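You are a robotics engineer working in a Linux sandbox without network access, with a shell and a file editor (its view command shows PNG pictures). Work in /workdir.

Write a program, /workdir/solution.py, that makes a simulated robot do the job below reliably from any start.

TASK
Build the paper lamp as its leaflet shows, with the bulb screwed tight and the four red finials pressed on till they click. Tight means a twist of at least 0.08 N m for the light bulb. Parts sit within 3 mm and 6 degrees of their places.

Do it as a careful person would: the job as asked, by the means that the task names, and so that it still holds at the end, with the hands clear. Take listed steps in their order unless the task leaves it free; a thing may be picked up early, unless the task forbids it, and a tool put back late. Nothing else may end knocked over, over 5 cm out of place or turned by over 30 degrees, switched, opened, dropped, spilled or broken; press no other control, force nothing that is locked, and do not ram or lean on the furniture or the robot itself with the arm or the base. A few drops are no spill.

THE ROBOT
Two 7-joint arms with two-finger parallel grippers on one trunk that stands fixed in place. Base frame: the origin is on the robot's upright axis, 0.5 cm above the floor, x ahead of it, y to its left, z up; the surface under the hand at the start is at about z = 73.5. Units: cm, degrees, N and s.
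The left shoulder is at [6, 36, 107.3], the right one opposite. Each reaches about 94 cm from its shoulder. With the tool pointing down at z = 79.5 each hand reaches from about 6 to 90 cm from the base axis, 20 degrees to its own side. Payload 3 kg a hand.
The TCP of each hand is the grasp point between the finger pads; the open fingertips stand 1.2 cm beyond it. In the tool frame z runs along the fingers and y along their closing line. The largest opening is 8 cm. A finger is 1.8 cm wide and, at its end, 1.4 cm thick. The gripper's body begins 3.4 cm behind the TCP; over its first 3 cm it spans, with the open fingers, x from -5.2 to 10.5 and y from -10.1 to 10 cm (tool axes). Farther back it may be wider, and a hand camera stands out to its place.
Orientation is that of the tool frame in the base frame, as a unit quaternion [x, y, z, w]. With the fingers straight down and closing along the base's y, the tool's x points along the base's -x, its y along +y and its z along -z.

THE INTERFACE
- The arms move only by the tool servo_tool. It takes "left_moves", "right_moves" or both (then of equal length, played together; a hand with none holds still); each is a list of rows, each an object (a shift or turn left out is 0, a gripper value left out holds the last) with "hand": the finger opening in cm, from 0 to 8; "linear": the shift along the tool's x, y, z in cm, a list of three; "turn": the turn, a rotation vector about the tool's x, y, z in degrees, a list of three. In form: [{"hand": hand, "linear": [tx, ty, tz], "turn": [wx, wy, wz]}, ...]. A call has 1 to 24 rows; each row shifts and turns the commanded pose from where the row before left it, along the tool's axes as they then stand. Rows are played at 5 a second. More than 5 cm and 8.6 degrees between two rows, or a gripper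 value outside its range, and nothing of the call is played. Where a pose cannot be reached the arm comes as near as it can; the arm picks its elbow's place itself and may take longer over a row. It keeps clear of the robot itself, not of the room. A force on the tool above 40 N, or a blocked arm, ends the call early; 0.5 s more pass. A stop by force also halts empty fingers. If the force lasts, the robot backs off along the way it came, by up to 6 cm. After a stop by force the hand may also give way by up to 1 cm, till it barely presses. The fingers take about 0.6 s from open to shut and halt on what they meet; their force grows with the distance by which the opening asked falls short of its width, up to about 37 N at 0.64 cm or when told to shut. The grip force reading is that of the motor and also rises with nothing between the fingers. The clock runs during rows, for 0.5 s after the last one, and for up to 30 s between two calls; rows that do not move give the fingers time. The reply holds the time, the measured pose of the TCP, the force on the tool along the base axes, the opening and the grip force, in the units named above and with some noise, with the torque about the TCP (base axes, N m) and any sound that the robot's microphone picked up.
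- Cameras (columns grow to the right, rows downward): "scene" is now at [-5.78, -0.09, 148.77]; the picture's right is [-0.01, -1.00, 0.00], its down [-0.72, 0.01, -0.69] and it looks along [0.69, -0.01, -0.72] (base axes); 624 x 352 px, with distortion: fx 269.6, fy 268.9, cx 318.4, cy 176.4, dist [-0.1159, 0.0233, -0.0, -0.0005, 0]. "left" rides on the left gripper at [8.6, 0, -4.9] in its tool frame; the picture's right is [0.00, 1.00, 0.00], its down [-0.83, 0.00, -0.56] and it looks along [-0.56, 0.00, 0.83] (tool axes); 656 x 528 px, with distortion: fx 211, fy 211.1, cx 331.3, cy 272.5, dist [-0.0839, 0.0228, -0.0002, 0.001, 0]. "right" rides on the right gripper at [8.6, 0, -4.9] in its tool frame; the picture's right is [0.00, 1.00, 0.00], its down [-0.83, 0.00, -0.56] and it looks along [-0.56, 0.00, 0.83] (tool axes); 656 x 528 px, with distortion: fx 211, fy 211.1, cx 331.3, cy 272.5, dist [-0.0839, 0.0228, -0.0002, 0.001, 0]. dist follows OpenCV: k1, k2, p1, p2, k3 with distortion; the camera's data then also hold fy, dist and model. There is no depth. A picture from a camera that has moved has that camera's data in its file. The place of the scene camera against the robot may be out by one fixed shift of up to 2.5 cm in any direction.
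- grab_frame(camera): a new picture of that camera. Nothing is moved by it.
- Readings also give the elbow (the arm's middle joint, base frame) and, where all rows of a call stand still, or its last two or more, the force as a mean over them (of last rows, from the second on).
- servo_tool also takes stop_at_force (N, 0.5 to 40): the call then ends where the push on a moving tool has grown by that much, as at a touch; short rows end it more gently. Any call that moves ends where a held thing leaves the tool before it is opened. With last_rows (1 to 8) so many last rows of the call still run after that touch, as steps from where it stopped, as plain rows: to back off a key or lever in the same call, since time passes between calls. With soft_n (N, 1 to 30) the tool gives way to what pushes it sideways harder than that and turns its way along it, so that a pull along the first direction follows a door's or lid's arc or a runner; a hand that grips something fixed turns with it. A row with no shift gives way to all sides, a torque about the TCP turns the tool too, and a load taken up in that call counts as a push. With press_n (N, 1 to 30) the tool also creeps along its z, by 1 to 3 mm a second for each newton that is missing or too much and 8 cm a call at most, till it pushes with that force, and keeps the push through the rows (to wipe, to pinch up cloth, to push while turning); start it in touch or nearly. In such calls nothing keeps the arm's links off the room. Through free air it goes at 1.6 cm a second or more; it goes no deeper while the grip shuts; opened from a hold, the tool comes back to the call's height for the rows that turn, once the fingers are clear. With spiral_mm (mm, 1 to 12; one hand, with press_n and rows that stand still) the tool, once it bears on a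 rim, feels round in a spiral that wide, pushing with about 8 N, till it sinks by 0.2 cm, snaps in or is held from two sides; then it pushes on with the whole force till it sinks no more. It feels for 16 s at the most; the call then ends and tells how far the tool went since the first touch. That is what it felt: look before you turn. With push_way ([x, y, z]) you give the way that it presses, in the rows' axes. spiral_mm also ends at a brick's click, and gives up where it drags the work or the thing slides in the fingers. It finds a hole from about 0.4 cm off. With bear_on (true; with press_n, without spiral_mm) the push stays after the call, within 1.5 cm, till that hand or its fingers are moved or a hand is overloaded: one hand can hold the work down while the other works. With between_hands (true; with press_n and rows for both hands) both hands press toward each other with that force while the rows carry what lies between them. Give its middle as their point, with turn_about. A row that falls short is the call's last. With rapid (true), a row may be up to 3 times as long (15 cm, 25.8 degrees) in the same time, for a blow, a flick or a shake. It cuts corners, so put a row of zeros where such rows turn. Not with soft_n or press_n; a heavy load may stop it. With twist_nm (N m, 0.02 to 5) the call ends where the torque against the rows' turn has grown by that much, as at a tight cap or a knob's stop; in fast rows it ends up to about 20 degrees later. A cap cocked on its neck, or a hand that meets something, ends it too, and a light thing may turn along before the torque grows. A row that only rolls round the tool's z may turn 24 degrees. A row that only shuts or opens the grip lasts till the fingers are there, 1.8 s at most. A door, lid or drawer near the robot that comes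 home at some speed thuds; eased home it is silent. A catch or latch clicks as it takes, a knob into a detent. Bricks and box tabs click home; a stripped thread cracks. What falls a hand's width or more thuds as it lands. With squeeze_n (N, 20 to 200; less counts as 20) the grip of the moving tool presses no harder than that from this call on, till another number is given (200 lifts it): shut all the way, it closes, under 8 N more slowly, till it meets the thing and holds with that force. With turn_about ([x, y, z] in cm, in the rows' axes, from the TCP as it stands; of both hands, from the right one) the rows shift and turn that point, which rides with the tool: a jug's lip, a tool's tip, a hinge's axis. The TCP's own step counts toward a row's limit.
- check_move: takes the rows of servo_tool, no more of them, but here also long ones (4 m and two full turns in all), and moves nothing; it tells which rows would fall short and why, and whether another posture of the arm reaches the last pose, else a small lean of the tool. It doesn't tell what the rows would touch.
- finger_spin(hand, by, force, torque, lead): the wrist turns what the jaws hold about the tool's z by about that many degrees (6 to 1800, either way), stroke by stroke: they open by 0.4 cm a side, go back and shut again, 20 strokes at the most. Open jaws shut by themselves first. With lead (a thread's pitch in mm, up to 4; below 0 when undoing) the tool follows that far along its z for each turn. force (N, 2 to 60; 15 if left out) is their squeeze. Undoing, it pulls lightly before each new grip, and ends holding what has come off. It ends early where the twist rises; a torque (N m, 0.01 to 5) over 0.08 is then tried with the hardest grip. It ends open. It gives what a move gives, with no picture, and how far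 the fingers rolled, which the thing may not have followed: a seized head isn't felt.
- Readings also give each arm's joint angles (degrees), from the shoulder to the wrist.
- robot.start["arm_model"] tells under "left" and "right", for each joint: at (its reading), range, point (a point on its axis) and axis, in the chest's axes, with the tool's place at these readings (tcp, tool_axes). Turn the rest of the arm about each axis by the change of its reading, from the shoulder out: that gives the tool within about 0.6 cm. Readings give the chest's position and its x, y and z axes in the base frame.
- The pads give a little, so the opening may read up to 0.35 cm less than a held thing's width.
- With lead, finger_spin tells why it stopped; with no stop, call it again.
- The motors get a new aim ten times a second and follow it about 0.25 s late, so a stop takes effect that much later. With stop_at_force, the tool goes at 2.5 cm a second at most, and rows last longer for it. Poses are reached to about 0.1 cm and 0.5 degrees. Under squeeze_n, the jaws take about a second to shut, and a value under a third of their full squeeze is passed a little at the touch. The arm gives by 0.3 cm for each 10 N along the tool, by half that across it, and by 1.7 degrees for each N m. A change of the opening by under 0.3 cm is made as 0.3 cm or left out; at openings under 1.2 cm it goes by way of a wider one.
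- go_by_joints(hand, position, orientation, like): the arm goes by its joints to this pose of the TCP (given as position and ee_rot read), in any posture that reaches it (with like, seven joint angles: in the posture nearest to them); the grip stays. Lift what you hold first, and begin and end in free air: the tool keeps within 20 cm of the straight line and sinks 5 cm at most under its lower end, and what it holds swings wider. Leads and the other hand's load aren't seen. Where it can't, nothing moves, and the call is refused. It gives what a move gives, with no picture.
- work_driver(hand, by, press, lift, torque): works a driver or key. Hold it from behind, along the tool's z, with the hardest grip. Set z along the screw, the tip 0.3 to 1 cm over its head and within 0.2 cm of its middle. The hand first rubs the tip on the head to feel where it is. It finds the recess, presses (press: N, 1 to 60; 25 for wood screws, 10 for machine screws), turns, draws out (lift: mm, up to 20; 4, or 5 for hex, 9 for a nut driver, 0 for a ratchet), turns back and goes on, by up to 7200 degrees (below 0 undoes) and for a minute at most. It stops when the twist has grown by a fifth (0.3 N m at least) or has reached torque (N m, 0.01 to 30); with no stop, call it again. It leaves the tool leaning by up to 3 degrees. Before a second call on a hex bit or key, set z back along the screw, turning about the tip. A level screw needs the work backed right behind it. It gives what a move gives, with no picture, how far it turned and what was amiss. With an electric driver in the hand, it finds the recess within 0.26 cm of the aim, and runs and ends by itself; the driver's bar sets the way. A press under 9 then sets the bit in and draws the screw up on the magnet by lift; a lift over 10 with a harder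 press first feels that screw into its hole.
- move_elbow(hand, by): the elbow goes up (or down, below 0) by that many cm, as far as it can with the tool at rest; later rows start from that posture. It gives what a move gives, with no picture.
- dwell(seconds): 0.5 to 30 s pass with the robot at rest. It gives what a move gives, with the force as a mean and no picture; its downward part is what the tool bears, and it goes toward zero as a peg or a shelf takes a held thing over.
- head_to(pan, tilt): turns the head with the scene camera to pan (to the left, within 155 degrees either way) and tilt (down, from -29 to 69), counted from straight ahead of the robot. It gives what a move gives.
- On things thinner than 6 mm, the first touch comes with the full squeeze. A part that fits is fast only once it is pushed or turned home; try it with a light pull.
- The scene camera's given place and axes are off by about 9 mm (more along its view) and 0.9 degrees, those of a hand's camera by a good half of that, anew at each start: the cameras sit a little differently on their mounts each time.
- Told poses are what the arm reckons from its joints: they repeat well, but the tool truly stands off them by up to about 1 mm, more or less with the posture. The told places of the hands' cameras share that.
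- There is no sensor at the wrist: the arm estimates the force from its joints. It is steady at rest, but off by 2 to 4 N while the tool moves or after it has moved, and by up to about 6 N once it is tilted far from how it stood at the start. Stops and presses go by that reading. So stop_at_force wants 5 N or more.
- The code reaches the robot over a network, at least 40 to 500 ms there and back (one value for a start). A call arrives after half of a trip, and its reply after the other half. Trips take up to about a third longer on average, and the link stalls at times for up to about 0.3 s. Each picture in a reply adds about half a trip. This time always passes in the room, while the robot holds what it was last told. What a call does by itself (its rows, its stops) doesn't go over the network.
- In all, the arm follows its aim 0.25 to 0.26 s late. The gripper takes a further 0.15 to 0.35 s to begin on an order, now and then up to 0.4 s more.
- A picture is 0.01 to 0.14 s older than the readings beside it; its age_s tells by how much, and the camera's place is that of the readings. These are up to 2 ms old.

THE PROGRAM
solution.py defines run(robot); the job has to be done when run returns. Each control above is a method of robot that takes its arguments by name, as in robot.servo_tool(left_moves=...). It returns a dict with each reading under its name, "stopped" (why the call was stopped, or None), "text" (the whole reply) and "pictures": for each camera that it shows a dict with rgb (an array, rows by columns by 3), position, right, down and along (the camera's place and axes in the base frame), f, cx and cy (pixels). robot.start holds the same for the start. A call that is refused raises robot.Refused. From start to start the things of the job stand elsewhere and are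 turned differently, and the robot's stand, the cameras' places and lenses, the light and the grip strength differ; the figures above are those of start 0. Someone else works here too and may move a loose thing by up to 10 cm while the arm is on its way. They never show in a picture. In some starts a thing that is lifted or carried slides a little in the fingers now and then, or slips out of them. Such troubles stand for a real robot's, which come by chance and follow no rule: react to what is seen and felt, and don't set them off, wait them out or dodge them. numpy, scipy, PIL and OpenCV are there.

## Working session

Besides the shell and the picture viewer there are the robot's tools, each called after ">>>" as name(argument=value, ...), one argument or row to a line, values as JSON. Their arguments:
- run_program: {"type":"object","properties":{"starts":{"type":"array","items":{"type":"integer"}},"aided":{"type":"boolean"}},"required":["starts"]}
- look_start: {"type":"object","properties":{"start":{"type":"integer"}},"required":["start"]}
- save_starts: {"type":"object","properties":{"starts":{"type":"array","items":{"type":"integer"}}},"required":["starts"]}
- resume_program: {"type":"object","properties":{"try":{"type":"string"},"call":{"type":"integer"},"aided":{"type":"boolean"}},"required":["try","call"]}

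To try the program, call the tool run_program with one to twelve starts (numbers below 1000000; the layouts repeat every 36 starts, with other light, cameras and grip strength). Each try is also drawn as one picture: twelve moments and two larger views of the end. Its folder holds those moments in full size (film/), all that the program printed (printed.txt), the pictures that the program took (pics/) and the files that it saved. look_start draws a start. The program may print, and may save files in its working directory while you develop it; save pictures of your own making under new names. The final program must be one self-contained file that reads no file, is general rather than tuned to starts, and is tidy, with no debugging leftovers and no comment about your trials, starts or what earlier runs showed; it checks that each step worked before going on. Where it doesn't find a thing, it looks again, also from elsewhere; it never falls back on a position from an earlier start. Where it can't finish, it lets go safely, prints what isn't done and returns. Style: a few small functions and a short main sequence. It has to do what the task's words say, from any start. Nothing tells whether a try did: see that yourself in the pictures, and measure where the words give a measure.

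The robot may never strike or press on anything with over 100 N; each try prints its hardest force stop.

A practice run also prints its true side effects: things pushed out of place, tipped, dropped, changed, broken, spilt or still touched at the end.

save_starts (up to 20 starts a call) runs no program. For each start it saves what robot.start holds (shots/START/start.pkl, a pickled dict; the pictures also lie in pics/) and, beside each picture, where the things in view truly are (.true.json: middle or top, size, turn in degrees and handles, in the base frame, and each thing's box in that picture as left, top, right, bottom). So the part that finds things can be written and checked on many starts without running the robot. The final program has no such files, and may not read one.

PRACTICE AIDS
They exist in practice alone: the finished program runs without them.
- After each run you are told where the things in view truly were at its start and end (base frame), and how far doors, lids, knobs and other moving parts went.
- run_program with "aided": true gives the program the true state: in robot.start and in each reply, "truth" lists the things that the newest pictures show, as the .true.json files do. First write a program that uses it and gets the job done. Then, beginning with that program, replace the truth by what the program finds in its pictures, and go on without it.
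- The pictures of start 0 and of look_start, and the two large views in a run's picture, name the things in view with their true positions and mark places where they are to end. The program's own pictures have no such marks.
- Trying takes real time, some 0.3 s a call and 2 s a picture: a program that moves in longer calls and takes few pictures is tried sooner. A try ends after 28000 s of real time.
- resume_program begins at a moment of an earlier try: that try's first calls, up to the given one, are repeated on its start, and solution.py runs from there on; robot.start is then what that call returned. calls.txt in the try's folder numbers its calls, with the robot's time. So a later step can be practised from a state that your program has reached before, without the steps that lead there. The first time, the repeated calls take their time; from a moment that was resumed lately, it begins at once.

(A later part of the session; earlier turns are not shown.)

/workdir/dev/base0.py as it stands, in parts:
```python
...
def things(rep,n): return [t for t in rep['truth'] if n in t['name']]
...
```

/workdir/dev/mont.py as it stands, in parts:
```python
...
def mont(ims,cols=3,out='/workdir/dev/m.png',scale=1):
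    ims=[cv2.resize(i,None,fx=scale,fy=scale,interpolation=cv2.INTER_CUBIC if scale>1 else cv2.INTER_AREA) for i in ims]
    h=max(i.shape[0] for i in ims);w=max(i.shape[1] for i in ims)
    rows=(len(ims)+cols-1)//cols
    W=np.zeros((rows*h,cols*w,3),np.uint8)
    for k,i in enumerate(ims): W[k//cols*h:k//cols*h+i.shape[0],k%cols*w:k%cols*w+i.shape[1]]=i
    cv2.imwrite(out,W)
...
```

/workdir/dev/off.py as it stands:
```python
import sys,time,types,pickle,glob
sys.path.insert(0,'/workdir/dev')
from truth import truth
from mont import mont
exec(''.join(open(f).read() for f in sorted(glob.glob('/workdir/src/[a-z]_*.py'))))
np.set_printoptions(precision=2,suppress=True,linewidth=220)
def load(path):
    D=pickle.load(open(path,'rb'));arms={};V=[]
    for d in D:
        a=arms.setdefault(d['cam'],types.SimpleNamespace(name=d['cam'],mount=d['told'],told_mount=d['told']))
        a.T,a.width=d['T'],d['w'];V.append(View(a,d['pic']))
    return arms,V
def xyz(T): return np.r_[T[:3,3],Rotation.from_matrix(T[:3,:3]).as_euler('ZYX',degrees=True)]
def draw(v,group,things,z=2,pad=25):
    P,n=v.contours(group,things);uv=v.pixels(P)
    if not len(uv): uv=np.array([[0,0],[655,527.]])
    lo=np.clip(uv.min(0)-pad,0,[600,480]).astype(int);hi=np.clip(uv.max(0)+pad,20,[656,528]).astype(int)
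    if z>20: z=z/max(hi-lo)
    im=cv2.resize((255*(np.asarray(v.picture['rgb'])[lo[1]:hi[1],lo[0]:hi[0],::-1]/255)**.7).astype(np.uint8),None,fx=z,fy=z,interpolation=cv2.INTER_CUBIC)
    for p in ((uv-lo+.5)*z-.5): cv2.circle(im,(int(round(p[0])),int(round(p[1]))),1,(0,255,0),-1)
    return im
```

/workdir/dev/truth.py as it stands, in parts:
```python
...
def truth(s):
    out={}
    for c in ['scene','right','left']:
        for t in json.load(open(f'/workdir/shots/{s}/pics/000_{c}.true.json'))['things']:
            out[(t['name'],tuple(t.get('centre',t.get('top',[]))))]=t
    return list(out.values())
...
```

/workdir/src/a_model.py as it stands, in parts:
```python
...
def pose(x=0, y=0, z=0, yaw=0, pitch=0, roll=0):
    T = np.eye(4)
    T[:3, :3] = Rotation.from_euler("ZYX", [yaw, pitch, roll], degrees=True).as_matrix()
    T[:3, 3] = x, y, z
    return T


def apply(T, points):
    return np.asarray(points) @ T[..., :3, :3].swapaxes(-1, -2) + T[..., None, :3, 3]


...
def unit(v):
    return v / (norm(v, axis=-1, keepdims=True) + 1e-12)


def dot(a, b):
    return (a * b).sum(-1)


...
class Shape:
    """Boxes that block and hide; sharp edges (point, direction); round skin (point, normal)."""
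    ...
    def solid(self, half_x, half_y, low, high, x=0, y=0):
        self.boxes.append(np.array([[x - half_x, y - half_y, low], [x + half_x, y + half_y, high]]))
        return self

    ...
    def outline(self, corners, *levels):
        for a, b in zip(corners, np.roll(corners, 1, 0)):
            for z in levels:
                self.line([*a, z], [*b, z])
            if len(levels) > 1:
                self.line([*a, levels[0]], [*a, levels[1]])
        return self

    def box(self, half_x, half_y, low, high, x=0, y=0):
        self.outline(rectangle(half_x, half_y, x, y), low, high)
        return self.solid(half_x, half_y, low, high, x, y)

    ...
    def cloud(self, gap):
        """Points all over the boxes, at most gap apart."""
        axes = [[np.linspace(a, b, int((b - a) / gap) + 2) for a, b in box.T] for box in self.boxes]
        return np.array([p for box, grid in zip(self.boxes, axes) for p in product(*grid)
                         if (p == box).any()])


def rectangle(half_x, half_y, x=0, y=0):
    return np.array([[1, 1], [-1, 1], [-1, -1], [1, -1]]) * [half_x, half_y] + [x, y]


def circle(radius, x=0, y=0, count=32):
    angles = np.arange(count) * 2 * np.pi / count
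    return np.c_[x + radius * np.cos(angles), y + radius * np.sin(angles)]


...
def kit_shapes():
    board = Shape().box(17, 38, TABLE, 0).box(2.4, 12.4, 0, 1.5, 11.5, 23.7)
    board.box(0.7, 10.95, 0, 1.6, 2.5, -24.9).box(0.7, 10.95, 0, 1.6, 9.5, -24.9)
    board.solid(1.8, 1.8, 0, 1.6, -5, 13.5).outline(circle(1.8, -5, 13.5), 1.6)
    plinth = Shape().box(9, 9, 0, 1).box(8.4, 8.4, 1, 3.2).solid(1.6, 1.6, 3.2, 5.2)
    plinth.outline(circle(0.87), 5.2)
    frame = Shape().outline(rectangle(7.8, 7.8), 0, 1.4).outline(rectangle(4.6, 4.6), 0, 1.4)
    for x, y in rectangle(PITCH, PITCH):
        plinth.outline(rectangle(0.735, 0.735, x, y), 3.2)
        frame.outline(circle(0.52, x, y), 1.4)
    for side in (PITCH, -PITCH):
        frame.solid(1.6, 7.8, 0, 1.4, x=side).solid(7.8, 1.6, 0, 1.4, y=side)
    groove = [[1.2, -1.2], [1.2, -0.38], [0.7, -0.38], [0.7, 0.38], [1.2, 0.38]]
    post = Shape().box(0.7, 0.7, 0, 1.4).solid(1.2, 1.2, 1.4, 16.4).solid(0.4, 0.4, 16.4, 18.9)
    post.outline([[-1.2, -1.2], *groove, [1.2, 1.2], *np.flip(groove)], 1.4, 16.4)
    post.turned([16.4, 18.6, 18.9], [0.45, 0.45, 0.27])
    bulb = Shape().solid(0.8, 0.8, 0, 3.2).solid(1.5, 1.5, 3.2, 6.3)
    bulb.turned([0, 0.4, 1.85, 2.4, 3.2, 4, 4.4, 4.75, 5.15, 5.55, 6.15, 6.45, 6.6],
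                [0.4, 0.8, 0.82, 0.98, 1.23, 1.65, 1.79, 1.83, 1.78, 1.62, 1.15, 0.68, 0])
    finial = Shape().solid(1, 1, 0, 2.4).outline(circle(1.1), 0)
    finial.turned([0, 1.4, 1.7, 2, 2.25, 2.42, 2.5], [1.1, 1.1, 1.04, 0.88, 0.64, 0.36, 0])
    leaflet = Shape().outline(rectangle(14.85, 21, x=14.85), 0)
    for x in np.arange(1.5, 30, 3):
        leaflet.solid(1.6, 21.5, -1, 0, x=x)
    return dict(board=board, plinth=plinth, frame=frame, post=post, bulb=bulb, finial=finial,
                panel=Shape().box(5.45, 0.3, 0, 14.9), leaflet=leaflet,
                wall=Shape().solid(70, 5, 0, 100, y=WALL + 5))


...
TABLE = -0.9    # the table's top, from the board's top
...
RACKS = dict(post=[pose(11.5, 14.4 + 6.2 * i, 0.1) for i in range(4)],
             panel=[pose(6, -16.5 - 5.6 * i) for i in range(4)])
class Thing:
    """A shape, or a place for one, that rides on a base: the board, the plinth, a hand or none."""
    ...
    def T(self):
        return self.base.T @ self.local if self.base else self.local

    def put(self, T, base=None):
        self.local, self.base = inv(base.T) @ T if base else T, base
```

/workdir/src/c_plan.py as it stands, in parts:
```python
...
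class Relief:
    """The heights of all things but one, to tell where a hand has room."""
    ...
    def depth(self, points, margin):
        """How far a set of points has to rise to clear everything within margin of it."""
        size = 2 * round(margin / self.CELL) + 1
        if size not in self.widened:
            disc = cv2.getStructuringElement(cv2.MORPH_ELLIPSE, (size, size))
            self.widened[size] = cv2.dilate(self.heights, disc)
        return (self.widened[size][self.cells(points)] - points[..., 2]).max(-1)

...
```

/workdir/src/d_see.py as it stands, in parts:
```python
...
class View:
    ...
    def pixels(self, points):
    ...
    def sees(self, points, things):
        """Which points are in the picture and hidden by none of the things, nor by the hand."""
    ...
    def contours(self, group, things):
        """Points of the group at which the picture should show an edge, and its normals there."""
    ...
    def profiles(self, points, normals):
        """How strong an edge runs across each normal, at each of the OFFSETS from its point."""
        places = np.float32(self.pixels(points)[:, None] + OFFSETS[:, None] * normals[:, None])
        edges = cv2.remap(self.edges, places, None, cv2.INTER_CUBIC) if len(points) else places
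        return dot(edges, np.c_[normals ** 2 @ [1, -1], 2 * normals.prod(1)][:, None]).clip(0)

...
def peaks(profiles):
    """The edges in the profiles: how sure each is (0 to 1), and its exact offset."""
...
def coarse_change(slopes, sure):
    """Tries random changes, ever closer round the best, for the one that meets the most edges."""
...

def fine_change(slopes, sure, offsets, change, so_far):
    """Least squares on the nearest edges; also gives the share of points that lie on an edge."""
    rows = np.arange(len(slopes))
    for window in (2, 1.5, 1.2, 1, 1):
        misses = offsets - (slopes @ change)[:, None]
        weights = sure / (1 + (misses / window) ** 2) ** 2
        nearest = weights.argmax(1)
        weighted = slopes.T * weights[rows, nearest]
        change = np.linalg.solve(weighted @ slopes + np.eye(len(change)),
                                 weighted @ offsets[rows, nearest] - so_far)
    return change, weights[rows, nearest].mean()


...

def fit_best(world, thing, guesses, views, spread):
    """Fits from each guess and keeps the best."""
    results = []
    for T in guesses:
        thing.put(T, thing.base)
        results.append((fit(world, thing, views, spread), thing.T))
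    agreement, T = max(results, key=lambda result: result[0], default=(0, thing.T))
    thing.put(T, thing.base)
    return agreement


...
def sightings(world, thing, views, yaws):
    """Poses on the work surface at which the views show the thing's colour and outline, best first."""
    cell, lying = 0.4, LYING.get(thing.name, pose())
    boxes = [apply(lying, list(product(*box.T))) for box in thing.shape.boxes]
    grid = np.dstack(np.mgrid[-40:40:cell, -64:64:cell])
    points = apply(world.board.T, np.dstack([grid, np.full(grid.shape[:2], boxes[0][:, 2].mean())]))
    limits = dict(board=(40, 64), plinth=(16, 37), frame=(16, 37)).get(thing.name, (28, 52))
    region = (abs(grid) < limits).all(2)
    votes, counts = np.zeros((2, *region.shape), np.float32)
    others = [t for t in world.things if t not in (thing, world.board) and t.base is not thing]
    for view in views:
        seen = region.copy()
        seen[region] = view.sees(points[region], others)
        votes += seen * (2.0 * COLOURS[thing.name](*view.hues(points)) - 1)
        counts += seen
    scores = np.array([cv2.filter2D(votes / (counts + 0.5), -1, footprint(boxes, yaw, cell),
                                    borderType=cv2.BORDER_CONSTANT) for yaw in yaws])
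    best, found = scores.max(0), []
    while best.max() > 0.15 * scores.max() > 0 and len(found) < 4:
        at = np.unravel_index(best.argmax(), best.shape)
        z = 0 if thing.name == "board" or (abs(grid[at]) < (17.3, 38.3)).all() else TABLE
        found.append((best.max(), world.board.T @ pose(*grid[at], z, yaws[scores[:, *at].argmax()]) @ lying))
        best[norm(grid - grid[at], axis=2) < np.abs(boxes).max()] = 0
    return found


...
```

View /workdir/start0/pics/000_scene.png

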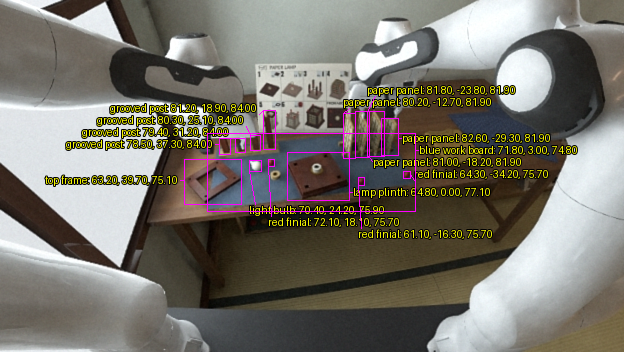

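```bash
cd /workdir; cat dev/truth.py; cat dev/mont.py; cat dev/show.sh; cat dev/plantest.py; cat dev/kin.py; python3 -c "
import sys;sys.path.insert(0,'dev')
from truth import truth
for t in truth(8): print(t)
" | cut -c1-420
```

```text
import json
def truth(s):
    out={}
    for c in ['scene','right','left']:
        for t in json.load(open(f'/workdir/shots/{s}/pics/000_{c}.true.json'))['things']:
            out[(t['name'],tuple(t.get('centre',t.get('top',[]))))]=t
    return list(out.values())
if __name__=='__main__':
    for s in range(36):
        print('---',s)
        T=truth(s)
        names=[]
        for t in T:
            if t['name'] not in names: names.append(t['name'])
        for n in names:
            L=[t for t in T if t['name']==n]
            print('  ',n,L[0]['size'],' '.join(f"({t['centre'][0]},{t['centre'][1]}|{t['yaw']:.0f}/{t['tilt']})" for t in L),L[0]['foot_top_z'])
import sys,cv2,numpy as np,glob
def mont(ims,cols=3,out='/workdir/dev/m.png',scale=1):
    ims=[cv2.resize(i,None,fx=scale,fy=scale,interpolation=cv2.INTER_CUBIC if scale>1 else cv2.INTER_AREA) for i in ims]
    h=max(i.shape[0] for i in ims);w=max(i.shape[1] for i in ims)
    rows=(len(ims)+cols-1)//cols
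    W=np.zeros((rows*h,cols*w,3),np.uint8)
    for k,i in enumerate(ims): W[k//cols*h:k//cols*h+i.shape[0],k%cols*w:k%cols*w+i.shape[1]]=i
    cv2.imwrite(out,W)
if __name__=='__main__':
    fs=sys.argv[3:]
    ims=[]
    for f in fs:
        i=cv2.imread(f); cv2.putText(i,f.split('/')[-1],(3,14),0,.5,(0,255,255)); ims.append(i)
    mont(ims,int(sys.argv[1]),scale=float(sys.argv[2]))
sed -e 's/the force on the tool changed.*got//; s/ | [a-z]*_wrist_torque: [^|]*//g' /workdir/runs/$1*/printed.txt | cut -c1-${2:-330}
import sys,time,types
sys.path.insert(0,'/workdir/dev')
from truth import truth
exec(''.join(open('/workdir/src/'+f).read() for f in('a_model.py','b_arm.py','c_plan.py')))
np.set_printoptions(precision=1,suppress=True,linewidth=200)
def mkworld(s):
    T=truth(s);N=lambda n:[t for t in T if n in t['name']]
    ps=sorted(N('post'),key=lambda t:t['centre'][1]);z=N('plinth')[0]['foot_top_z'][0]
    d=np.subtract(ps[3]['centre'],ps[0]['centre']);yaw=np.degrees(np.arctan2(-d[0],d[1]))
    w=types.SimpleNamespace()
    w.board=Thing('board',pose(*ps[0]['centre'][:2],z,yaw)@pose(-11.5,-14.4))
    t=N('plinth')[0];w.plinth=Thing('plinth',pose(*t['centre'][:2],z,t['yaw']))
    w.things=[w.board,w.plinth,Thing('leaflet',pose(),w.board)]
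    w.things+=[Thing('post',R@pose(yaw=a),w.board) for R,a in zip(RACKS['post'],(-90,0,0,-90))]
    w.things+=[Thing('panel',R,w.board) for R in RACKS['panel']]
    t=N('frame')[0];w.things.append(Thing('frame',pose(*t['centre'][:2],z,t['yaw'])))
    t=N('bulb')[0];w.things.append(Thing('bulb',pose(*t['centre'],HEAD(s,t),t['tilt'])@pose(z=-3.3)))
    for t in N('finial'): w.things.append(Thing('finial',pose(*t['centre'][:2],t['foot_top_z'][0])))
    w.arms=[Arm(None,None,'left',1),Arm(None,None,'right',-1)]
    for a in w.arms: a.T=pose(40,36*a.side,108)@DOWN
    return w
HEAD=lambda s,t:t['yaw']+float(sys.argv[3]) if len(sys.argv)>3 else t['yaw']
def do(w,st):
    a,p=st.arm,st.part
    for o in w.arms:
        if o is not a:o.T=pose(40,36*o.side,108)@DOWN
    a.opening=KINDS[p.name].width+PLAY
    n=sum(map(len,route(w,a,p.T@st.grasp)));a.T=T0=p.T@st.grasp
    p.put(p.T,a);a.load=p;a.opening=KINDS[p.name].width
    try: n+=sum(map(len,route(w,a,st.place.T@st.grasp)))
    except Trouble: n='NOROUTE'
    a.T=st.place.T@st.grasp;p.put(st.place.T,st.place.base);p.seat=st.place.seat;a.load=None
    ln=lambda T:round(np.degrees(np.arccos(min(1,-T[2,2]))))
    return f"{a.name[0]}{ln(T0)}"+(f"/{ln(a.T)}" if ln(T0)!=ln(a.T) else '')+('' if p.seat is not None else '*')+(f'[{n}]' if n=='NOROUTE' or n>75 else '')
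if __name__=='__main__':
  for s in eval(sys.argv[1]):
    w=mkworld(s);o=f'{s}';t0=time.time()
    for name in KINDS:
        o+=f' |{name[:3]}'
        for k in range(9):
            parts=[t for t in w.things if t.name==name and t.seat is None]
            if not parts:break
            try:
                if name[:2] not in sys.argv[2]: raise Trouble('')
                o+=' '+do(w,next_step(w,parts))
            except Trouble as e:
                if str(e):o+=' FAIL'+str(e)[:6]
                for p,g in zip(parts,free_seats(w,name)): p.put(g[0].T,w.plinth);p.seat=g[0].seat
    print(o,f'{time.time()-t0:.0f}s',flush=True)
import pickle,numpy as np
from scipy.spatial.transform import Rotation as Rot
AM=pickle.load(open('/workdir/shots/26/start.pkl','rb'))['arm_model']
def fk(h,q):
    m=AM[h];R=np.eye(3);t=np.array([0,0,107.3]);P=[];A=[]
    Rs=Rot.from_rotvec(np.array(m['axis'])*(np.array(q)-m['at'])[:,None],degrees=True).as_matrix()
    for p,a,r in zip(np.array(m['point']),np.array(m['axis']),Rs):
        P.append(R@p+t);A.append(R@a);t=R@(p-r@p)+t;R=R@r
    T=np.eye(4);T[:3,3]=R@m['tcp']+t;T[:3,:3]=R@np.array(m['tool_axes']).T
    return T,np.array(P),np.array(A)
def ik(h,q,G,n=1):
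    q=np.array(q,float)
    for i in range(n+2):
        T,P,A=fk(h,q);J=np.r_[np.cross(A,T[:3,3]-P).T/100,A.T]
        e=np.r_[(G-T)[:3,3]/100,Rot.from_matrix(G[:3,:3]@T[:3,:3].T).as_rotvec()]/max(1,n-i)
        q+=np.degrees(J.T@np.linalg.solve(J@J.T+1e-5*np.eye(6),e))
    return q
if __name__=='__main__':
    np.set_printoptions(precision=0,suppress=True,linewidth=200)
    for q in([-123.1, 27.9, 131.3, 140.3, -24.6, 61.0, -45.2],[-127.8, 32.1, 135.5, 143.4, -25.7, 62.9, -31.2]):print(fk('left',q)[1][2:5].ravel())
    L=pickle.load(open('runs/014_start20/el.pkl','rb'))
    q=None
    for i,(h,t,c,T,qq,e,st) in enumerate(L):
        if t=='m':q=ik(h,q,T,10)
        else:
            if q is not None:print(np.array(L[i-1][4]),q)
            q=qq
{'name': 'lamp plinth', 'centre': [63.4, -15.4, 77.6], 'size': [18.0, 18.0, 5.3], 'yaw': -104.0, 'tilt': 0, 'foot_top_z': [75.0, 80.3], 'box': [115, 183, 238, 298]}
{'name': 'grooved post', 'centre': [78.5, 14.9, 84.5], 'size': [2.4, 2.4, 18.9], 'yaw': -104.0, 'tilt': 0, 'foot_top_z': [75.1, 94.0], 'box': [342, 306, 366, 393]}
{'name': 'grooved post', 'centre': [77.1, 8.9, 84.5], 'size': [2.4, 2.4, 18.9], 'yaw': -14.0, 'tilt': 0, 'foot_top_z': [75.1, 94.0], 'box': [308, 300, 328, 389]}
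{'name': 'grooved post', 'centre': [75.6, 2.9, 84.5], 'size': [2.4, 2.4, 18.9], 'yaw': -14.0, 'tilt': 0, 'foot_top_z': [75.1, 94.0], 'box': [268, 295, 298, 383]}
{'name': 'grooved post', 'centre': [74.1, -3.2, 84.5], 'size': [2.4, 2.4, 18.9], 'yaw': -104.0, 'tilt': 0, 'foot_top_z': [75.1, 94.0], 'box': [232, 289, 268, 367]}
{'name': 'paper panel', 'centre': [61.4, -32.1, 82.4], 'size': [10.9, 0.6, 14.9], 'yaw': 166.0, 'tilt': 2, 'foot_top_z': [75.0, 89.9], 'box': [-56, 204, 113, 318]}
{'name': 'paper panel', 'centre': [60.1, -37.6, 82.4], 'size': [10.9, 0.6, 14.9], 'yaw': 166.0, 'tilt': 2, 'foot_top_z': [75.0, 89.9], 'box': [-57, 195, 60, 309]}
{'name': 'paper panel', 'centre': [58.8, -43.0, 82.4], 'size': [10.9, 0.6, 14.9], 'yaw': 166.0, 'tilt': 2, 'foot_top_z': [75.0, 89.9], 'box': [-58, 186, 17, 217]}
{'name': 'paper panel', 'centre': [57.4, -48.5, 82.4], 'size': [10.9, 0.6, 14.9], 'yaw': 166.0, 'tilt': 2, 'foot_top_z': [75.0, 89.9], 'box': [-59, 176, -39, 194]}
{'name': 'top frame', 'centre': [58.1, 20.9, 75.7], 'size': [15.6, 15.6, 1.4], 'yaw': 140.0, 'tilt': 0, 'foot_top_z': [75.0, 76.4], 'box': [325, 141, 459, 273]}
{'name': 'light bulb', 'centre': [86.6, 7.5, 75.6], 'size': [3.7, 3.7, 6.6], 'yaw': 61.0, 'tilt': 76, 'foot_top_z': [72.4, 78.8]}
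{'name': 'red finial', 'centre': [43.6, -10.8, 76.2], 'size': [2.2, 2.2, 2.5], 'yaw': -74.0, 'tilt': 0, 'foot_top_z': [75.0, 77.5], 'box': [155, 104, 181, 125]}
{'name': 'red finial', 'centre': [47.9, -18.6, 76.2], 'size': [2.2, 2.2, 2.5], 'yaw': 129.0, 'tilt': 0, 'foot_top_z': [75.0, 77.5], 'box': [115, 144, 142, 162]}
{'name': 'red finial', 'centre': [67.6, -39.3, 76.2], 'size': [2.2, 2.2, 2.5], 'yaw': -132.0, 'tilt': 0, 'foot_top_z': [75.0, 77.5]}
{'name': 'red finial', 'centre': [34.7, -47.0, 76.2], 'size': [2.2, 2.2, 2.5], 'yaw': -55.0, 'tilt': 0, 'foot_top_z': [75.0, 77.5]}
{'name': 'blue work board', 'centre': [59.6, -14.4, 75.3], 'size': [76.0, 34.0, 2.5], 'yaw': -104.0, 'tilt': 0, 'foot_top_z': [74.1, 76.6], 'box': [-105, 6, 431, 325]}
```

```bash
cd /workdir; python3 - <<'E'
s=open('src/a_model.py').read()
s=s.rstrip('\n')+'''

    def pivot(self):
        """The frame in which its pose is corrected: the hand's, or a level one at its middle."""
        if isinstance(self.base, Arm):
            return self.base.T
        across = self.T[:3, 1]
        middle = apply(self.T, [[0, 0, 4.75 * (self.name == "bulb")]])[0]
        return pose(*middle, np.degrees(np.arctan2(-across[0], across[1])))


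'''
open('src/a_model.py','w').write(s)
E
cd dev; python3 s1.py ../runs/011_start12;  python3 -c "
from truth import truth
for t in truth(12):
  if 'post' not in t['name'] and 'panel' not in t['name']: print(t['name'],t['centre'],t['yaw'],t['tilt'],t['foot_top_z'])
"
```

```text
12
  board 0.33 [68.85 -5.62 74.96 -2.88  0.  ] [0.43 0.07] 0.3s
  plinth 0.37 [73.53 -6.35 75.63 86.83  0.  ] [0.77 0.35 0.32 0.32] 0.4s
  plinth 0.51 [72.75 -6.2  75.73 86.78  0.  ] [] 0.6s
     mount [ 0.58 -0.63 -0.09  0.16 -0.52 -0.22]
  plinth 0.60 [72.79 -6.25 76.34 86.84  0.  ] [] 0.8s
     mount [ 0.09  0.52 -1.    0.05 -0.42 -0.27]
  board 0.31 [68.76 -5.96 75.75 -3.19  0.  ] [] 1.8s
  leaflet 0.58 [ 90.74  -7.22  74.85 -10.41 -63.  ] [] 1.9s
  frame 0.45 [62.37 26.62 75.68 32.4   0.  ] [0.89 0.39 0.33 0.32] 2.4s
  bulb 0.21 [  95.12   13.65   75.29 -100.35   72.47] [0.89 0.83 0.82 0.82] 2.8s
  finial 0.48 [ 53.71 -15.63  75.79  -3.19   0.  ] [0.97 0.97 0.96 0.9 ] 3.2s
  finial 0.46 [54.28 -3.6  76.06 -3.19  0.  ] [0.97 0.96 0.9  0.89] 3.6s
  finial 0.46 [54.28 -3.6  76.06 -3.19  0.  ] [0.96 0.96 0.9  0.89] 4.0s
  finial 0.46 [54.28 -3.6  76.06 -3.19  0.  ] [0.96 0.96 0.9  0.89] 4.4s
  finial 0.46 [54.28 -3.59 76.06 -3.19  0.  ] [0.96 0.96 0.9  0.89] 4.8s
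lamp plinth [72.7, -6.2, 78.4] -93.0 0 [75.8, 81.1]
top frame [62.3, 26.6, 76.5] -58.0 0 [75.8, 77.2]
light bulb [88.2, 25.2, 77.0] 64.0 63 [73.7, 80.3]
red finial [77.1, -16.7, 77.0] -104.0 0 [75.8, 78.3]
red finial [53.7, -15.7, 77.0] -10.0 0 [75.8, 78.3]
red finial [54.4, -3.7, 77.0] -83.0 0 [75.8, 78.3]
red finial [59.8, -42.3, 77.0] 37.0 0 [75.8, 78.3]
blue work board [68.7, -6.0, 76.1] -93.0 0 [74.9, 77.4]
```

View /workdir/dev/m.png

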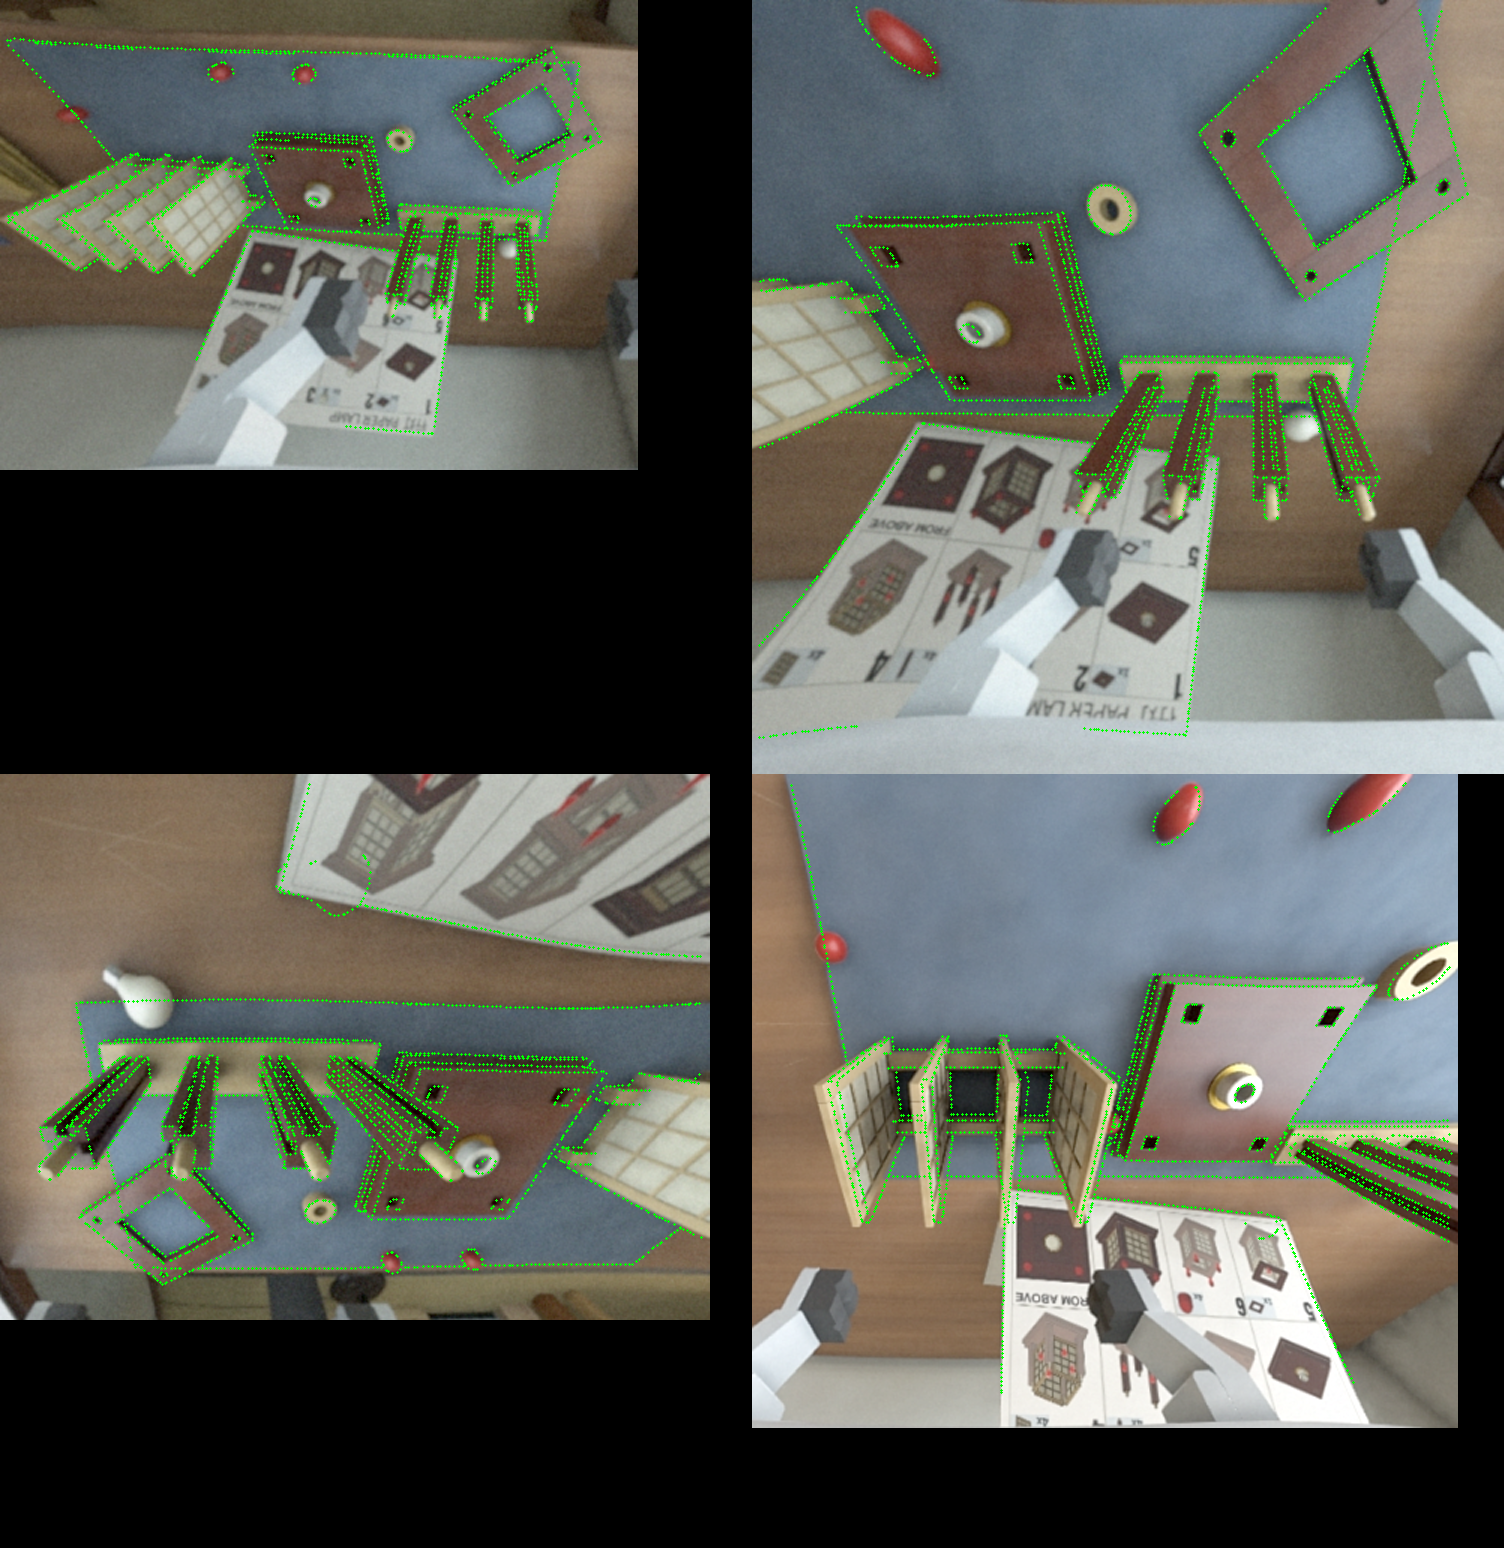

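```bash
cd /workdir/dev; cat m4.py; cat > s2.py <<'E'
from off import *
import m4
ims=[]
for s,r,idx in [(12,'011',(2,9)),(23,'012',(2,9)),(9,'012',(2,9))]:
    arms,V=load(f'../runs/{r}_start{s}/views.pkl')
    t=[t for t in truth(s) if 'plinth' in t['name']][0]
    P=Thing('plinth',pose(*t['centre'][:2],t['foot_top_z'][0],t['yaw']))
    for i in idx:
        v=V[i];uv=v.pixels(apply(P.T,P.shape.cloud(3)));lo=np.clip(uv.min(0)-12,0,None).astype(int);hi=(uv.max(0)+12).astype(int)
        im=(255*(np.asarray(v.picture['rgb'])[lo[1]:hi[1],lo[0]:hi[0],::-1]/255)**.55).astype(np.uint8)
        z=620/im.shape[1];ims.append(cv2.resize(im,None,fx=z,fy=z,interpolation=cv2.INTER_CUBIC))
mont(ims[:4],2)
E
python3 s2.py
```

```text
from geo import *
Ms=pickle.load(open('M5.pkl','rb'))
def get(r,i):
    d=pickle.load(open(f'/workdir/runs/00{r}_start1/views.pkl','rb'))[i];v=V(d['pic']);v.M=Ms[d['cam']];return v
if __name__=='__main__':
    ims=[]
    v=get(9,7);ims.append(v.ortho([77.3,27,77.2],14,.035))
    v=get(9,10);ims.append(v.ortho([71.7,-15,77.3],7,.0175))
    v=get(4,12);ims.append(v.ortho([71.7,-28,77.3],7,.0175))
    v=get(4,10);ims.append(v.ortho([71.7,-22,90.6],14,.035))
    mont(ims,2)
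```

View /workdir/dev/m.png

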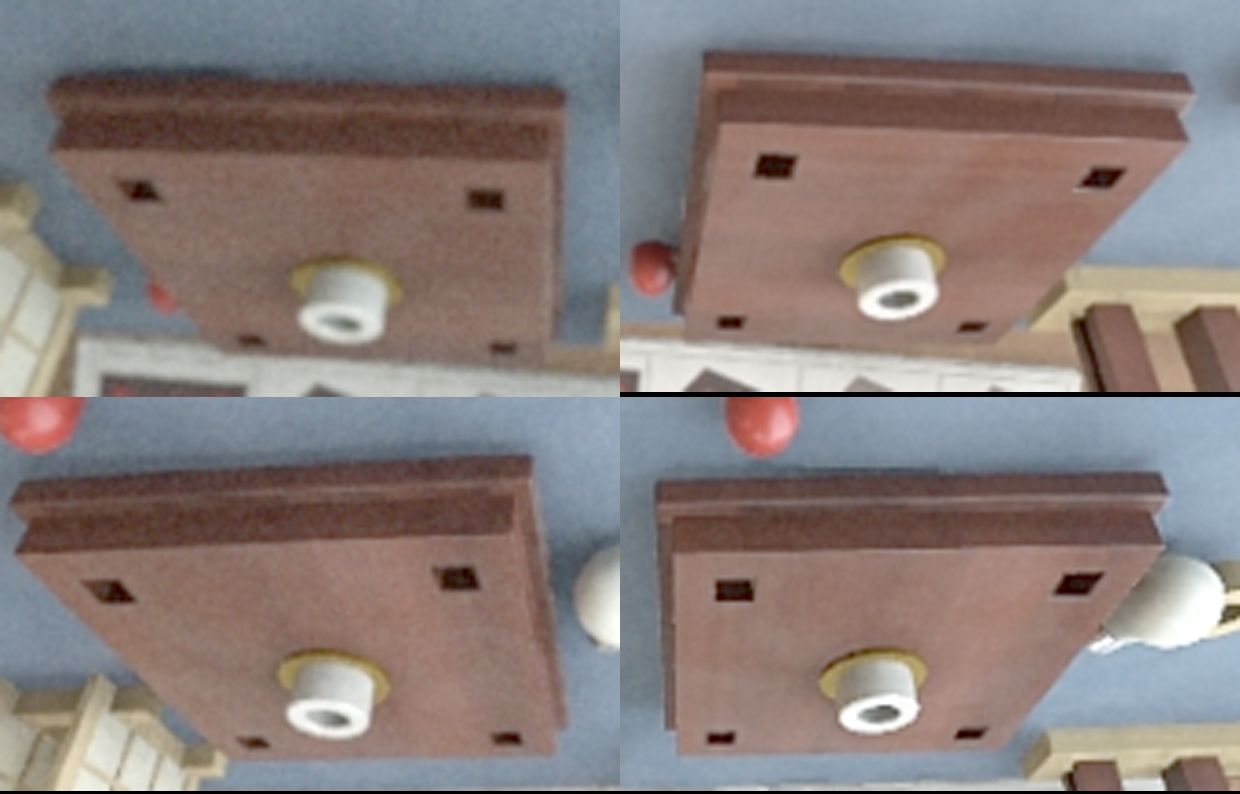

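```bash
cd /workdir/dev; cat > ba.py <<'E'
from off import *
from scipy.optimize import least_squares
def segs(c,z): 
    c=np.c_[c,np.full(len(c),z)];return np.stack([c,np.roll(c,1,0)],1)
def samp(S,k):
    t=(np.arange(k)+.5)/k*.8+.1
    P=S[:,None,0]+t[:,None]*(S[:,None,1]-S[:,None,0]);return np.c_[P.reshape(-1,3),np.repeat(unit(S[:,1]-S[:,0]),k,0)]
def plinth(p):
    a,h,b,hole,ri,ro,hs,rb,hb=p
    L=[samp(segs(rectangle(a,a),0),25),samp(segs(rectangle(a,a),h),25),samp(segs(rectangle(b,b),h),25),samp(segs(rectangle(b,b),3.2),25)]
    L+=[samp(segs(rectangle(hole,hole,x,y),3.2),4) for x,y in rectangle(6.2,6.2)]
    L+=[samp(segs(circle(ri,count=16),hs),1),samp(segs(circle(ro,count=24),hs),1),samp(segs(circle(rb,count=24),hb),1)]
    return np.concatenate(L),np.concatenate([np.full(len(l),i) for i,l in enumerate(L)])
p0=np.array([9,1.2,8.4,.735,.87,1.6,5.3,2.2,3.4])
out={}
for s,r in [(8,'011'),(12,'011'),(23,'012'),(9,'012'),(20,'012')]:
    arms,V=load(f'../runs/{r}_start{s}/views.pkl');V=[V[i] for i in (2,3,4,6,7,9,10,11,13,14)]
    T=truth(s);t=[t for t in T if 'plinth' in t['name']][0];z=t['foot_top_z'][0]
    ps=sorted([t for t in T if 'post' in t['name']],key=lambda t:t['centre'][1])
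    w=types.SimpleNamespace(board=Thing('board',pose(*ps[0]['centre'][:2],z,ps[0]['yaw']+90)@pose(-11.5,-14.4)))
    T0=pose(*t['centre'][:2],z,t['yaw']);P=Thing('plinth',T0);w.things=[w.board,P]+[Thing(n,R,w.board) for n in RACKS for R in RACKS[n]]
    P.shape=Shape().box(9,9,0,1.2).box(8.4,8.4,1.2,3.2).solid(1.15,1.15,3.2,5.2)
    for x,y in rectangle(6.2,6.2):P.shape.outline(rectangle(.735,.735,x,y),3.2)
    x=np.r_[np.zeros(16),p0]
    def setx(x):
        P.put(T0@pose(*x[:4]))
        for k,a in enumerate(arms.values()):a.mount=a.told_mount@pose(*x[4+6*k:10+6*k])
        return plinth(x[16:])
    for it in range(4):
        C=[]
        for v in V:
            L,g=setx(x)
            if it==0: fit(w,P,[v],(.8,.8,.6,1,.5,.5))
            Q=apply(P.T,L[:,:3]);d=L[:,3:]@P.T[:3,:3].T;ok=np.flatnonzero(v.sees(Q+.12*unit(v.T[:3,3]-Q),w.things));Q,d=Q[ok],d[ok]
            n=unit(v.pixels(Q+.01*d)-v.pixels(Q))[:,::-1]*[1,-1];su,of=peaks(v.profiles(Q,n))
            W=su/(1+(of/1.5)**2)**2;k=W.argmax(1);i=np.arange(len(k));m=(abs(of[i,k])<2.5)&(su[i,k]>.2)
            C.append((v,ok[m],n[m],(v.pixels(Q)+of[i,k][:,None]*n)[m],su[i,k][m]))
        def f(x):
            L,g=setx(x);return np.concatenate([dot(v.pixels(apply(P.T,L[ok,:3]))-uv,n)*su for v,ok,n,uv,su in C]+[(x[16:]-p0)*1])
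        R=least_squares(f,x,loss='cauchy',f_scale=.4);x=R.x
    print(s,'pose',x[:4],'L',x[4:10],'R',x[10:16],'\n   shape',x[16:],'med',np.median(abs(R.fun)).round(2))
    sd=np.sqrt(np.diag(inv(R.jac.T@R.jac)))*.4;print('   sd',sd[:10])
    out[s]=(P.T,{h:a.mount for h,a in arms.items()})
pickle.dump(out,open('cal.pkl','wb'))
E
time python3 ba.py
```

```text
8 pose [-0.08 -0.01 -0.04  0.33] L [ 0.29  0.22  0.54  0.1   0.38 -0.21] R [ 0.19  0.13  0.33  0.49 -0.4   0.22] 
   shape [9.02 1.35 8.39 0.72 0.87 1.62 5.15 2.23 3.56] med 0.19
   sd [0.   0.   0.02 0.03 0.02 0.03 0.02 0.03 0.04 0.05]
12 pose [ 0.03  0.07  0.01 -0.2 ] L [ 0.59 -0.48 -0.19  0.18 -0.56 -0.03] R [ 0.18  0.28 -0.54  0.02 -0.61 -0.18] 
   shape [9.03 1.38 8.4  0.72 0.87 1.62 5.16 2.23 3.6 ] med 0.27
   sd [0.   0.   0.02 0.04 0.03 0.03 0.03 0.04 0.05 0.06]
23 pose [0.09 0.01 0.04 0.08] L [ 0.11 -0.32  1.2   0.08  0.53 -0.02] R [-0.07 -0.31 -0.71 -0.22  0.91  0.09] 
   shape [9.02 1.34 8.41 0.73 0.88 1.62 5.14 2.22 3.58] med 0.26
   sd [0.   0.   0.02 0.03 0.02 0.03 0.02 0.03 0.05 0.05]
9 pose [-0.02  0.03  0.01  0.12] L [-0.41 -0.26 -0.13  0.15  0.97 -0.46] R [-0.12 -0.19  0.09  0.03 -0.76  0.23] 
   shape [8.99 1.34 8.39 0.72 0.87 1.62 5.16 2.22 3.58] med 0.23
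   sd [0.   0.   0.02 0.03 0.02 0.03 0.02 0.03 0.05 0.04]
20 pose [ 0.    0.04  0.2  -0.15] L [ 0.42  0.32 -0.74  0.5   0.57  0.29] R [ 0.28  0.33 -0.7  -0.44 -0.37  0.12] 
   shape [9.04 1.35 8.41 0.72 0.87 1.63 5.16 2.24 3.59] med 0.27
   sd [0.   0.   0.03 0.03 0.03 0.03 0.03 0.04 0.06 0.05]
real	0m8.696s
user	0m15.767s
sys	0m0.248s
```

```bash
cd /workdir; python3 - <<'E'
s=open('src/a_model.py').read()
s=s.replace('''    plinth = Shape().box(9, 9, 0, 1).box(8.4, 8.4, 1, 3.2).solid(1.6, 1.6, 3.2, 5.2)
    plinth.outline(circle(0.87), 5.2)
''','''    plinth = Shape().box(9, 9, 0, 1.36).box(8.4, 8.4, 1.36, 3.2).solid(1.5, 1.5, 3.2, 5.16)
    plinth.outline(circle(0.87), 5.16).outline(circle(1.62), 5.16)
''')
open('src/a_model.py','w').write(s)
s=open('src/d_see.py').read()
a=s.index('def fine_change');b=s.index('def fit_best')
s=s[:a]+'''def fine_change(slopes, sure, offsets, expected, so_far):
    """Least squares on the edges nearest to those expected, and the share of points on an edge."""
    rows = np.arange(len(slopes))
    for window in (2, 2, 1.5, 1.2, 1, 1):
        weights = sure / (1 + ((offsets - expected[:, None]) / window) ** 2) ** 2
        nearest = weights.argmax(1)
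        weighted = slopes.T * weights[rows, nearest]
        change = np.linalg.solve(weighted @ slopes + np.eye(len(so_far)),
                                 weighted @ offsets[rows, nearest] - so_far)
        expected = slopes @ change
    return change, weights[rows, nearest].mean()


def fit(world, thing, views, spread, mount_spread=(0,) * 6):
    """Moves a thing, with what rides on it, onto the edges in the views; tells how well they agree.

    The spread says how far x, y, z, yaw, pitch and roll may be off. With a mount spread, the place
    of the views' camera on its hand is corrected as well.
    """
    group = [thing] + [t for t in world.things if t.base is thing]
    spreads, so_far, arm = np.r_[spread, mount_spread], np.zeros(12), views[0].arm
    about = lambda frame, change: frame @ pose(*change) @ inv(frame)
    pivot = thing.pivot()
    for turn in range(3):
        seen = []
        for view in views:
            points, normals = view.contours(group, {thing, *world.things})
            nudges = np.array([about(view.T, -d[6:]) @ about(pivot, d[:6]) for d in np.diag(spreads) / 100])
            slopes = 100 * dot(view.pixels(apply(nudges, points)) - view.pixels(points), normals).T
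            if len(points) > 5:
                seen.append((slopes, *peaks(view.profiles(points, normals))))
        if not seen:
            return 0
        together = [np.concatenate(column) for column in zip(*seen)]
        expected = [0 * slopes[:, 0] if turn else slopes @ coarse_change(slopes, sure)
                    for slopes, sure, _ in (seen if any(mount_spread) else [together])]
        change, agreement = fine_change(*together, np.concatenate(expected), so_far)
        so_far += change
        thing.put(about(pivot, change[:6] * spread) @ thing.T, thing.base)
        arm.mount = arm.mount @ pose(*change[6:] * mount_spread)
    return agreement


'''+s[b:]
s=s.replace('''    region = (abs(grid) < limits).all(2)
''','''    region = (abs(grid) < limits).all(2)
    if thing is not world.board:
        region &= Relief(world, thing).depth(points[:, :, None], 0.2) < 0
''')
open('src/d_see.py','w').write(s)
E
cd dev; cat > s1.py <<'E'
from off import *
cal=pickle.load(open('cal.pkl','rb'))
for path in sys.argv[1:]:
    s=int(path.split('start')[1].strip('/'));arms,V=load(path+'/views.pkl');t0=time.time();TR=truth(s)
    w=types.SimpleNamespace();w.board=Thing('board',pose(60,0,75));w.things=[w.board]+[Thing(n,R,w.board) for n in RACKS for R in RACKS[n]]
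    def rep(t,a,S=()):
        c=apply(t.T,[[0,0,dict(plinth=2.62,board=.35,frame=.7,bulb=3.3,finial=1.25).get(t.name,0)]])[0]
        e=min([c-x['centre'] for x in TR if t.name in x['name']],key=norm,default='')
        print(f'  {t.name} {a:.2f}',e,xyz(t.T)[3:5],np.array([x[0] for x in S]),f'{time.time()-t0:.1f}s')
    print(s)
    S=sightings(w,w.board,V[:2],range(-30,31,2));rep(w.board,fit_best(w,w.board,[S[0][1]],V[:2],(1,1,.8,1.5,0,0)),S)
    w.plinth=Thing('plinth',pose());S=sightings(w,w.plinth,V[:2],range(0,90,5));rep(w.plinth,fit_best(w,w.plinth,[S[0][1]],V[:2],(1,1,.3,4,0,0)),S);w.things.append(w.plinth)
    for a in arms.values():
        vs=[v for v in V if v.arm is a]
        rep(w.plinth,fit(w,w.plinth,vs,(.5,.5,.5,1,0,0),(.4,.4,.6,.5,.5,.5)));print('     mount err',xyz(inv(cal[s][1][a.name])@a.mount))
    rep(w.board,fit(w,w.board,V,(.5,.5,.5,1,0,0)))
    lf=Thing('leaflet',pose());rep(lf,fit_best(w,lf,[w.board.T@pose(21,y,TABLE,0,-63) for y in(-10,-5,0,5,10)],V[:2],(2,2.5,0,6,0,0)));w.things.append(lf)
    for n,yaws,sp in [('frame',range(0,90,5),(1,1,.1,4,0,0)),('bulb',range(0,360,15),(.6,.6,.4,12,4,0))]+[('finial',[0],(.4,.4,.2,0,0,0))]*5:
        t=Thing(n,pose());S=sightings(w,t,V,yaws);rep(t,fit_best(w,t,[x[1] for x in S[:1]],V,sp),S);w.things.append(t)
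    pickle.dump(([(t.name,t.T) for t in w.things],{h:a.mount for h,a in arms.items()}),open(f'w{s}.pkl','wb'))
E
python3 s1.py ../runs/011_start* ../runs/012_start23
```

```text
12
  board 0.33 [ 0.15  0.37 -0.78] [-2.86  0.  ] [0.43 0.07] 0.3s
  plinth 0.19 [ 1.23 -0.8  -0.68] [73.44  0.  ] [0.77 0.33 0.29 0.28] 0.4s
  plinth 0.15 [ 0.65 -0.4   0.53] [75.03  0.  ] [] 0.7s
     mount err [-0.53  0.95 -0.26 -0.13  0.45  0.39]
  plinth 0.18 [ 0.11 -0.37  0.61] [76.97  0.  ] [] 1.0s
     mount err [ 0.47  0.19 -0.14 -0.18 -0.31 -0.03]
  board 0.23 [ 0.1  -0.27  0.37] [-2.92  0.  ] [] 1.8s
  leaflet 0.72  [-10.08 -63.  ] [] 1.9s
  frame 0.31 [-0.07 -0.25  0.36] [32.12  0.  ] [0.86 0.22 0.16 0.14] 2.3s
  bulb 0.15 [-0.31  0.26 -0.5 ] [75.71 74.25] [0.72 0.65 0.6  0.43] 2.7s
  finial 0.28 [0.13 0.17 0.28] [-2.92  0.  ] [0.86 0.85 0.75 0.33] 3.0s
  finial 0.33 [ 0.26 -0.39  0.74] [-2.92  0.  ] [0.85 0.75 0.47 0.33] 3.3s
  finial 0.38 [ 0.12 -0.05  0.36] [-2.92  0.  ] [0.75 0.48 0.47 0.33] 3.6s
  finial 0.33 [ 0.26 -0.39  0.74] [-2.92  0.  ] [0.48 0.47 0.45 0.33] 3.9s
  finial 0.33 [ 0.26 -0.39  0.74] [-2.92  0.  ] [0.48 0.47 0.45 0.33] 4.3sTraceback (most recent call last):
  File "/workdir/dev/s1.py", line 4, in <module>
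    s=int(path.split('start')[1].strip('/'));arms,V=load(path+'/views.pkl');t0=time.time();TR=truth(s)
                                                    ~~~~^^^^^^^^^^^^^^^^^^^
  File "/workdir/dev/off.py", line 8, in load
    D=pickle.load(open(path,'rb'));arms={};V=[]
                  ~~~~^^^^^^^^^^^
FileNotFoundError: [Errno 2] No such file or directory: '../runs/011_start22/views.pkl'
```

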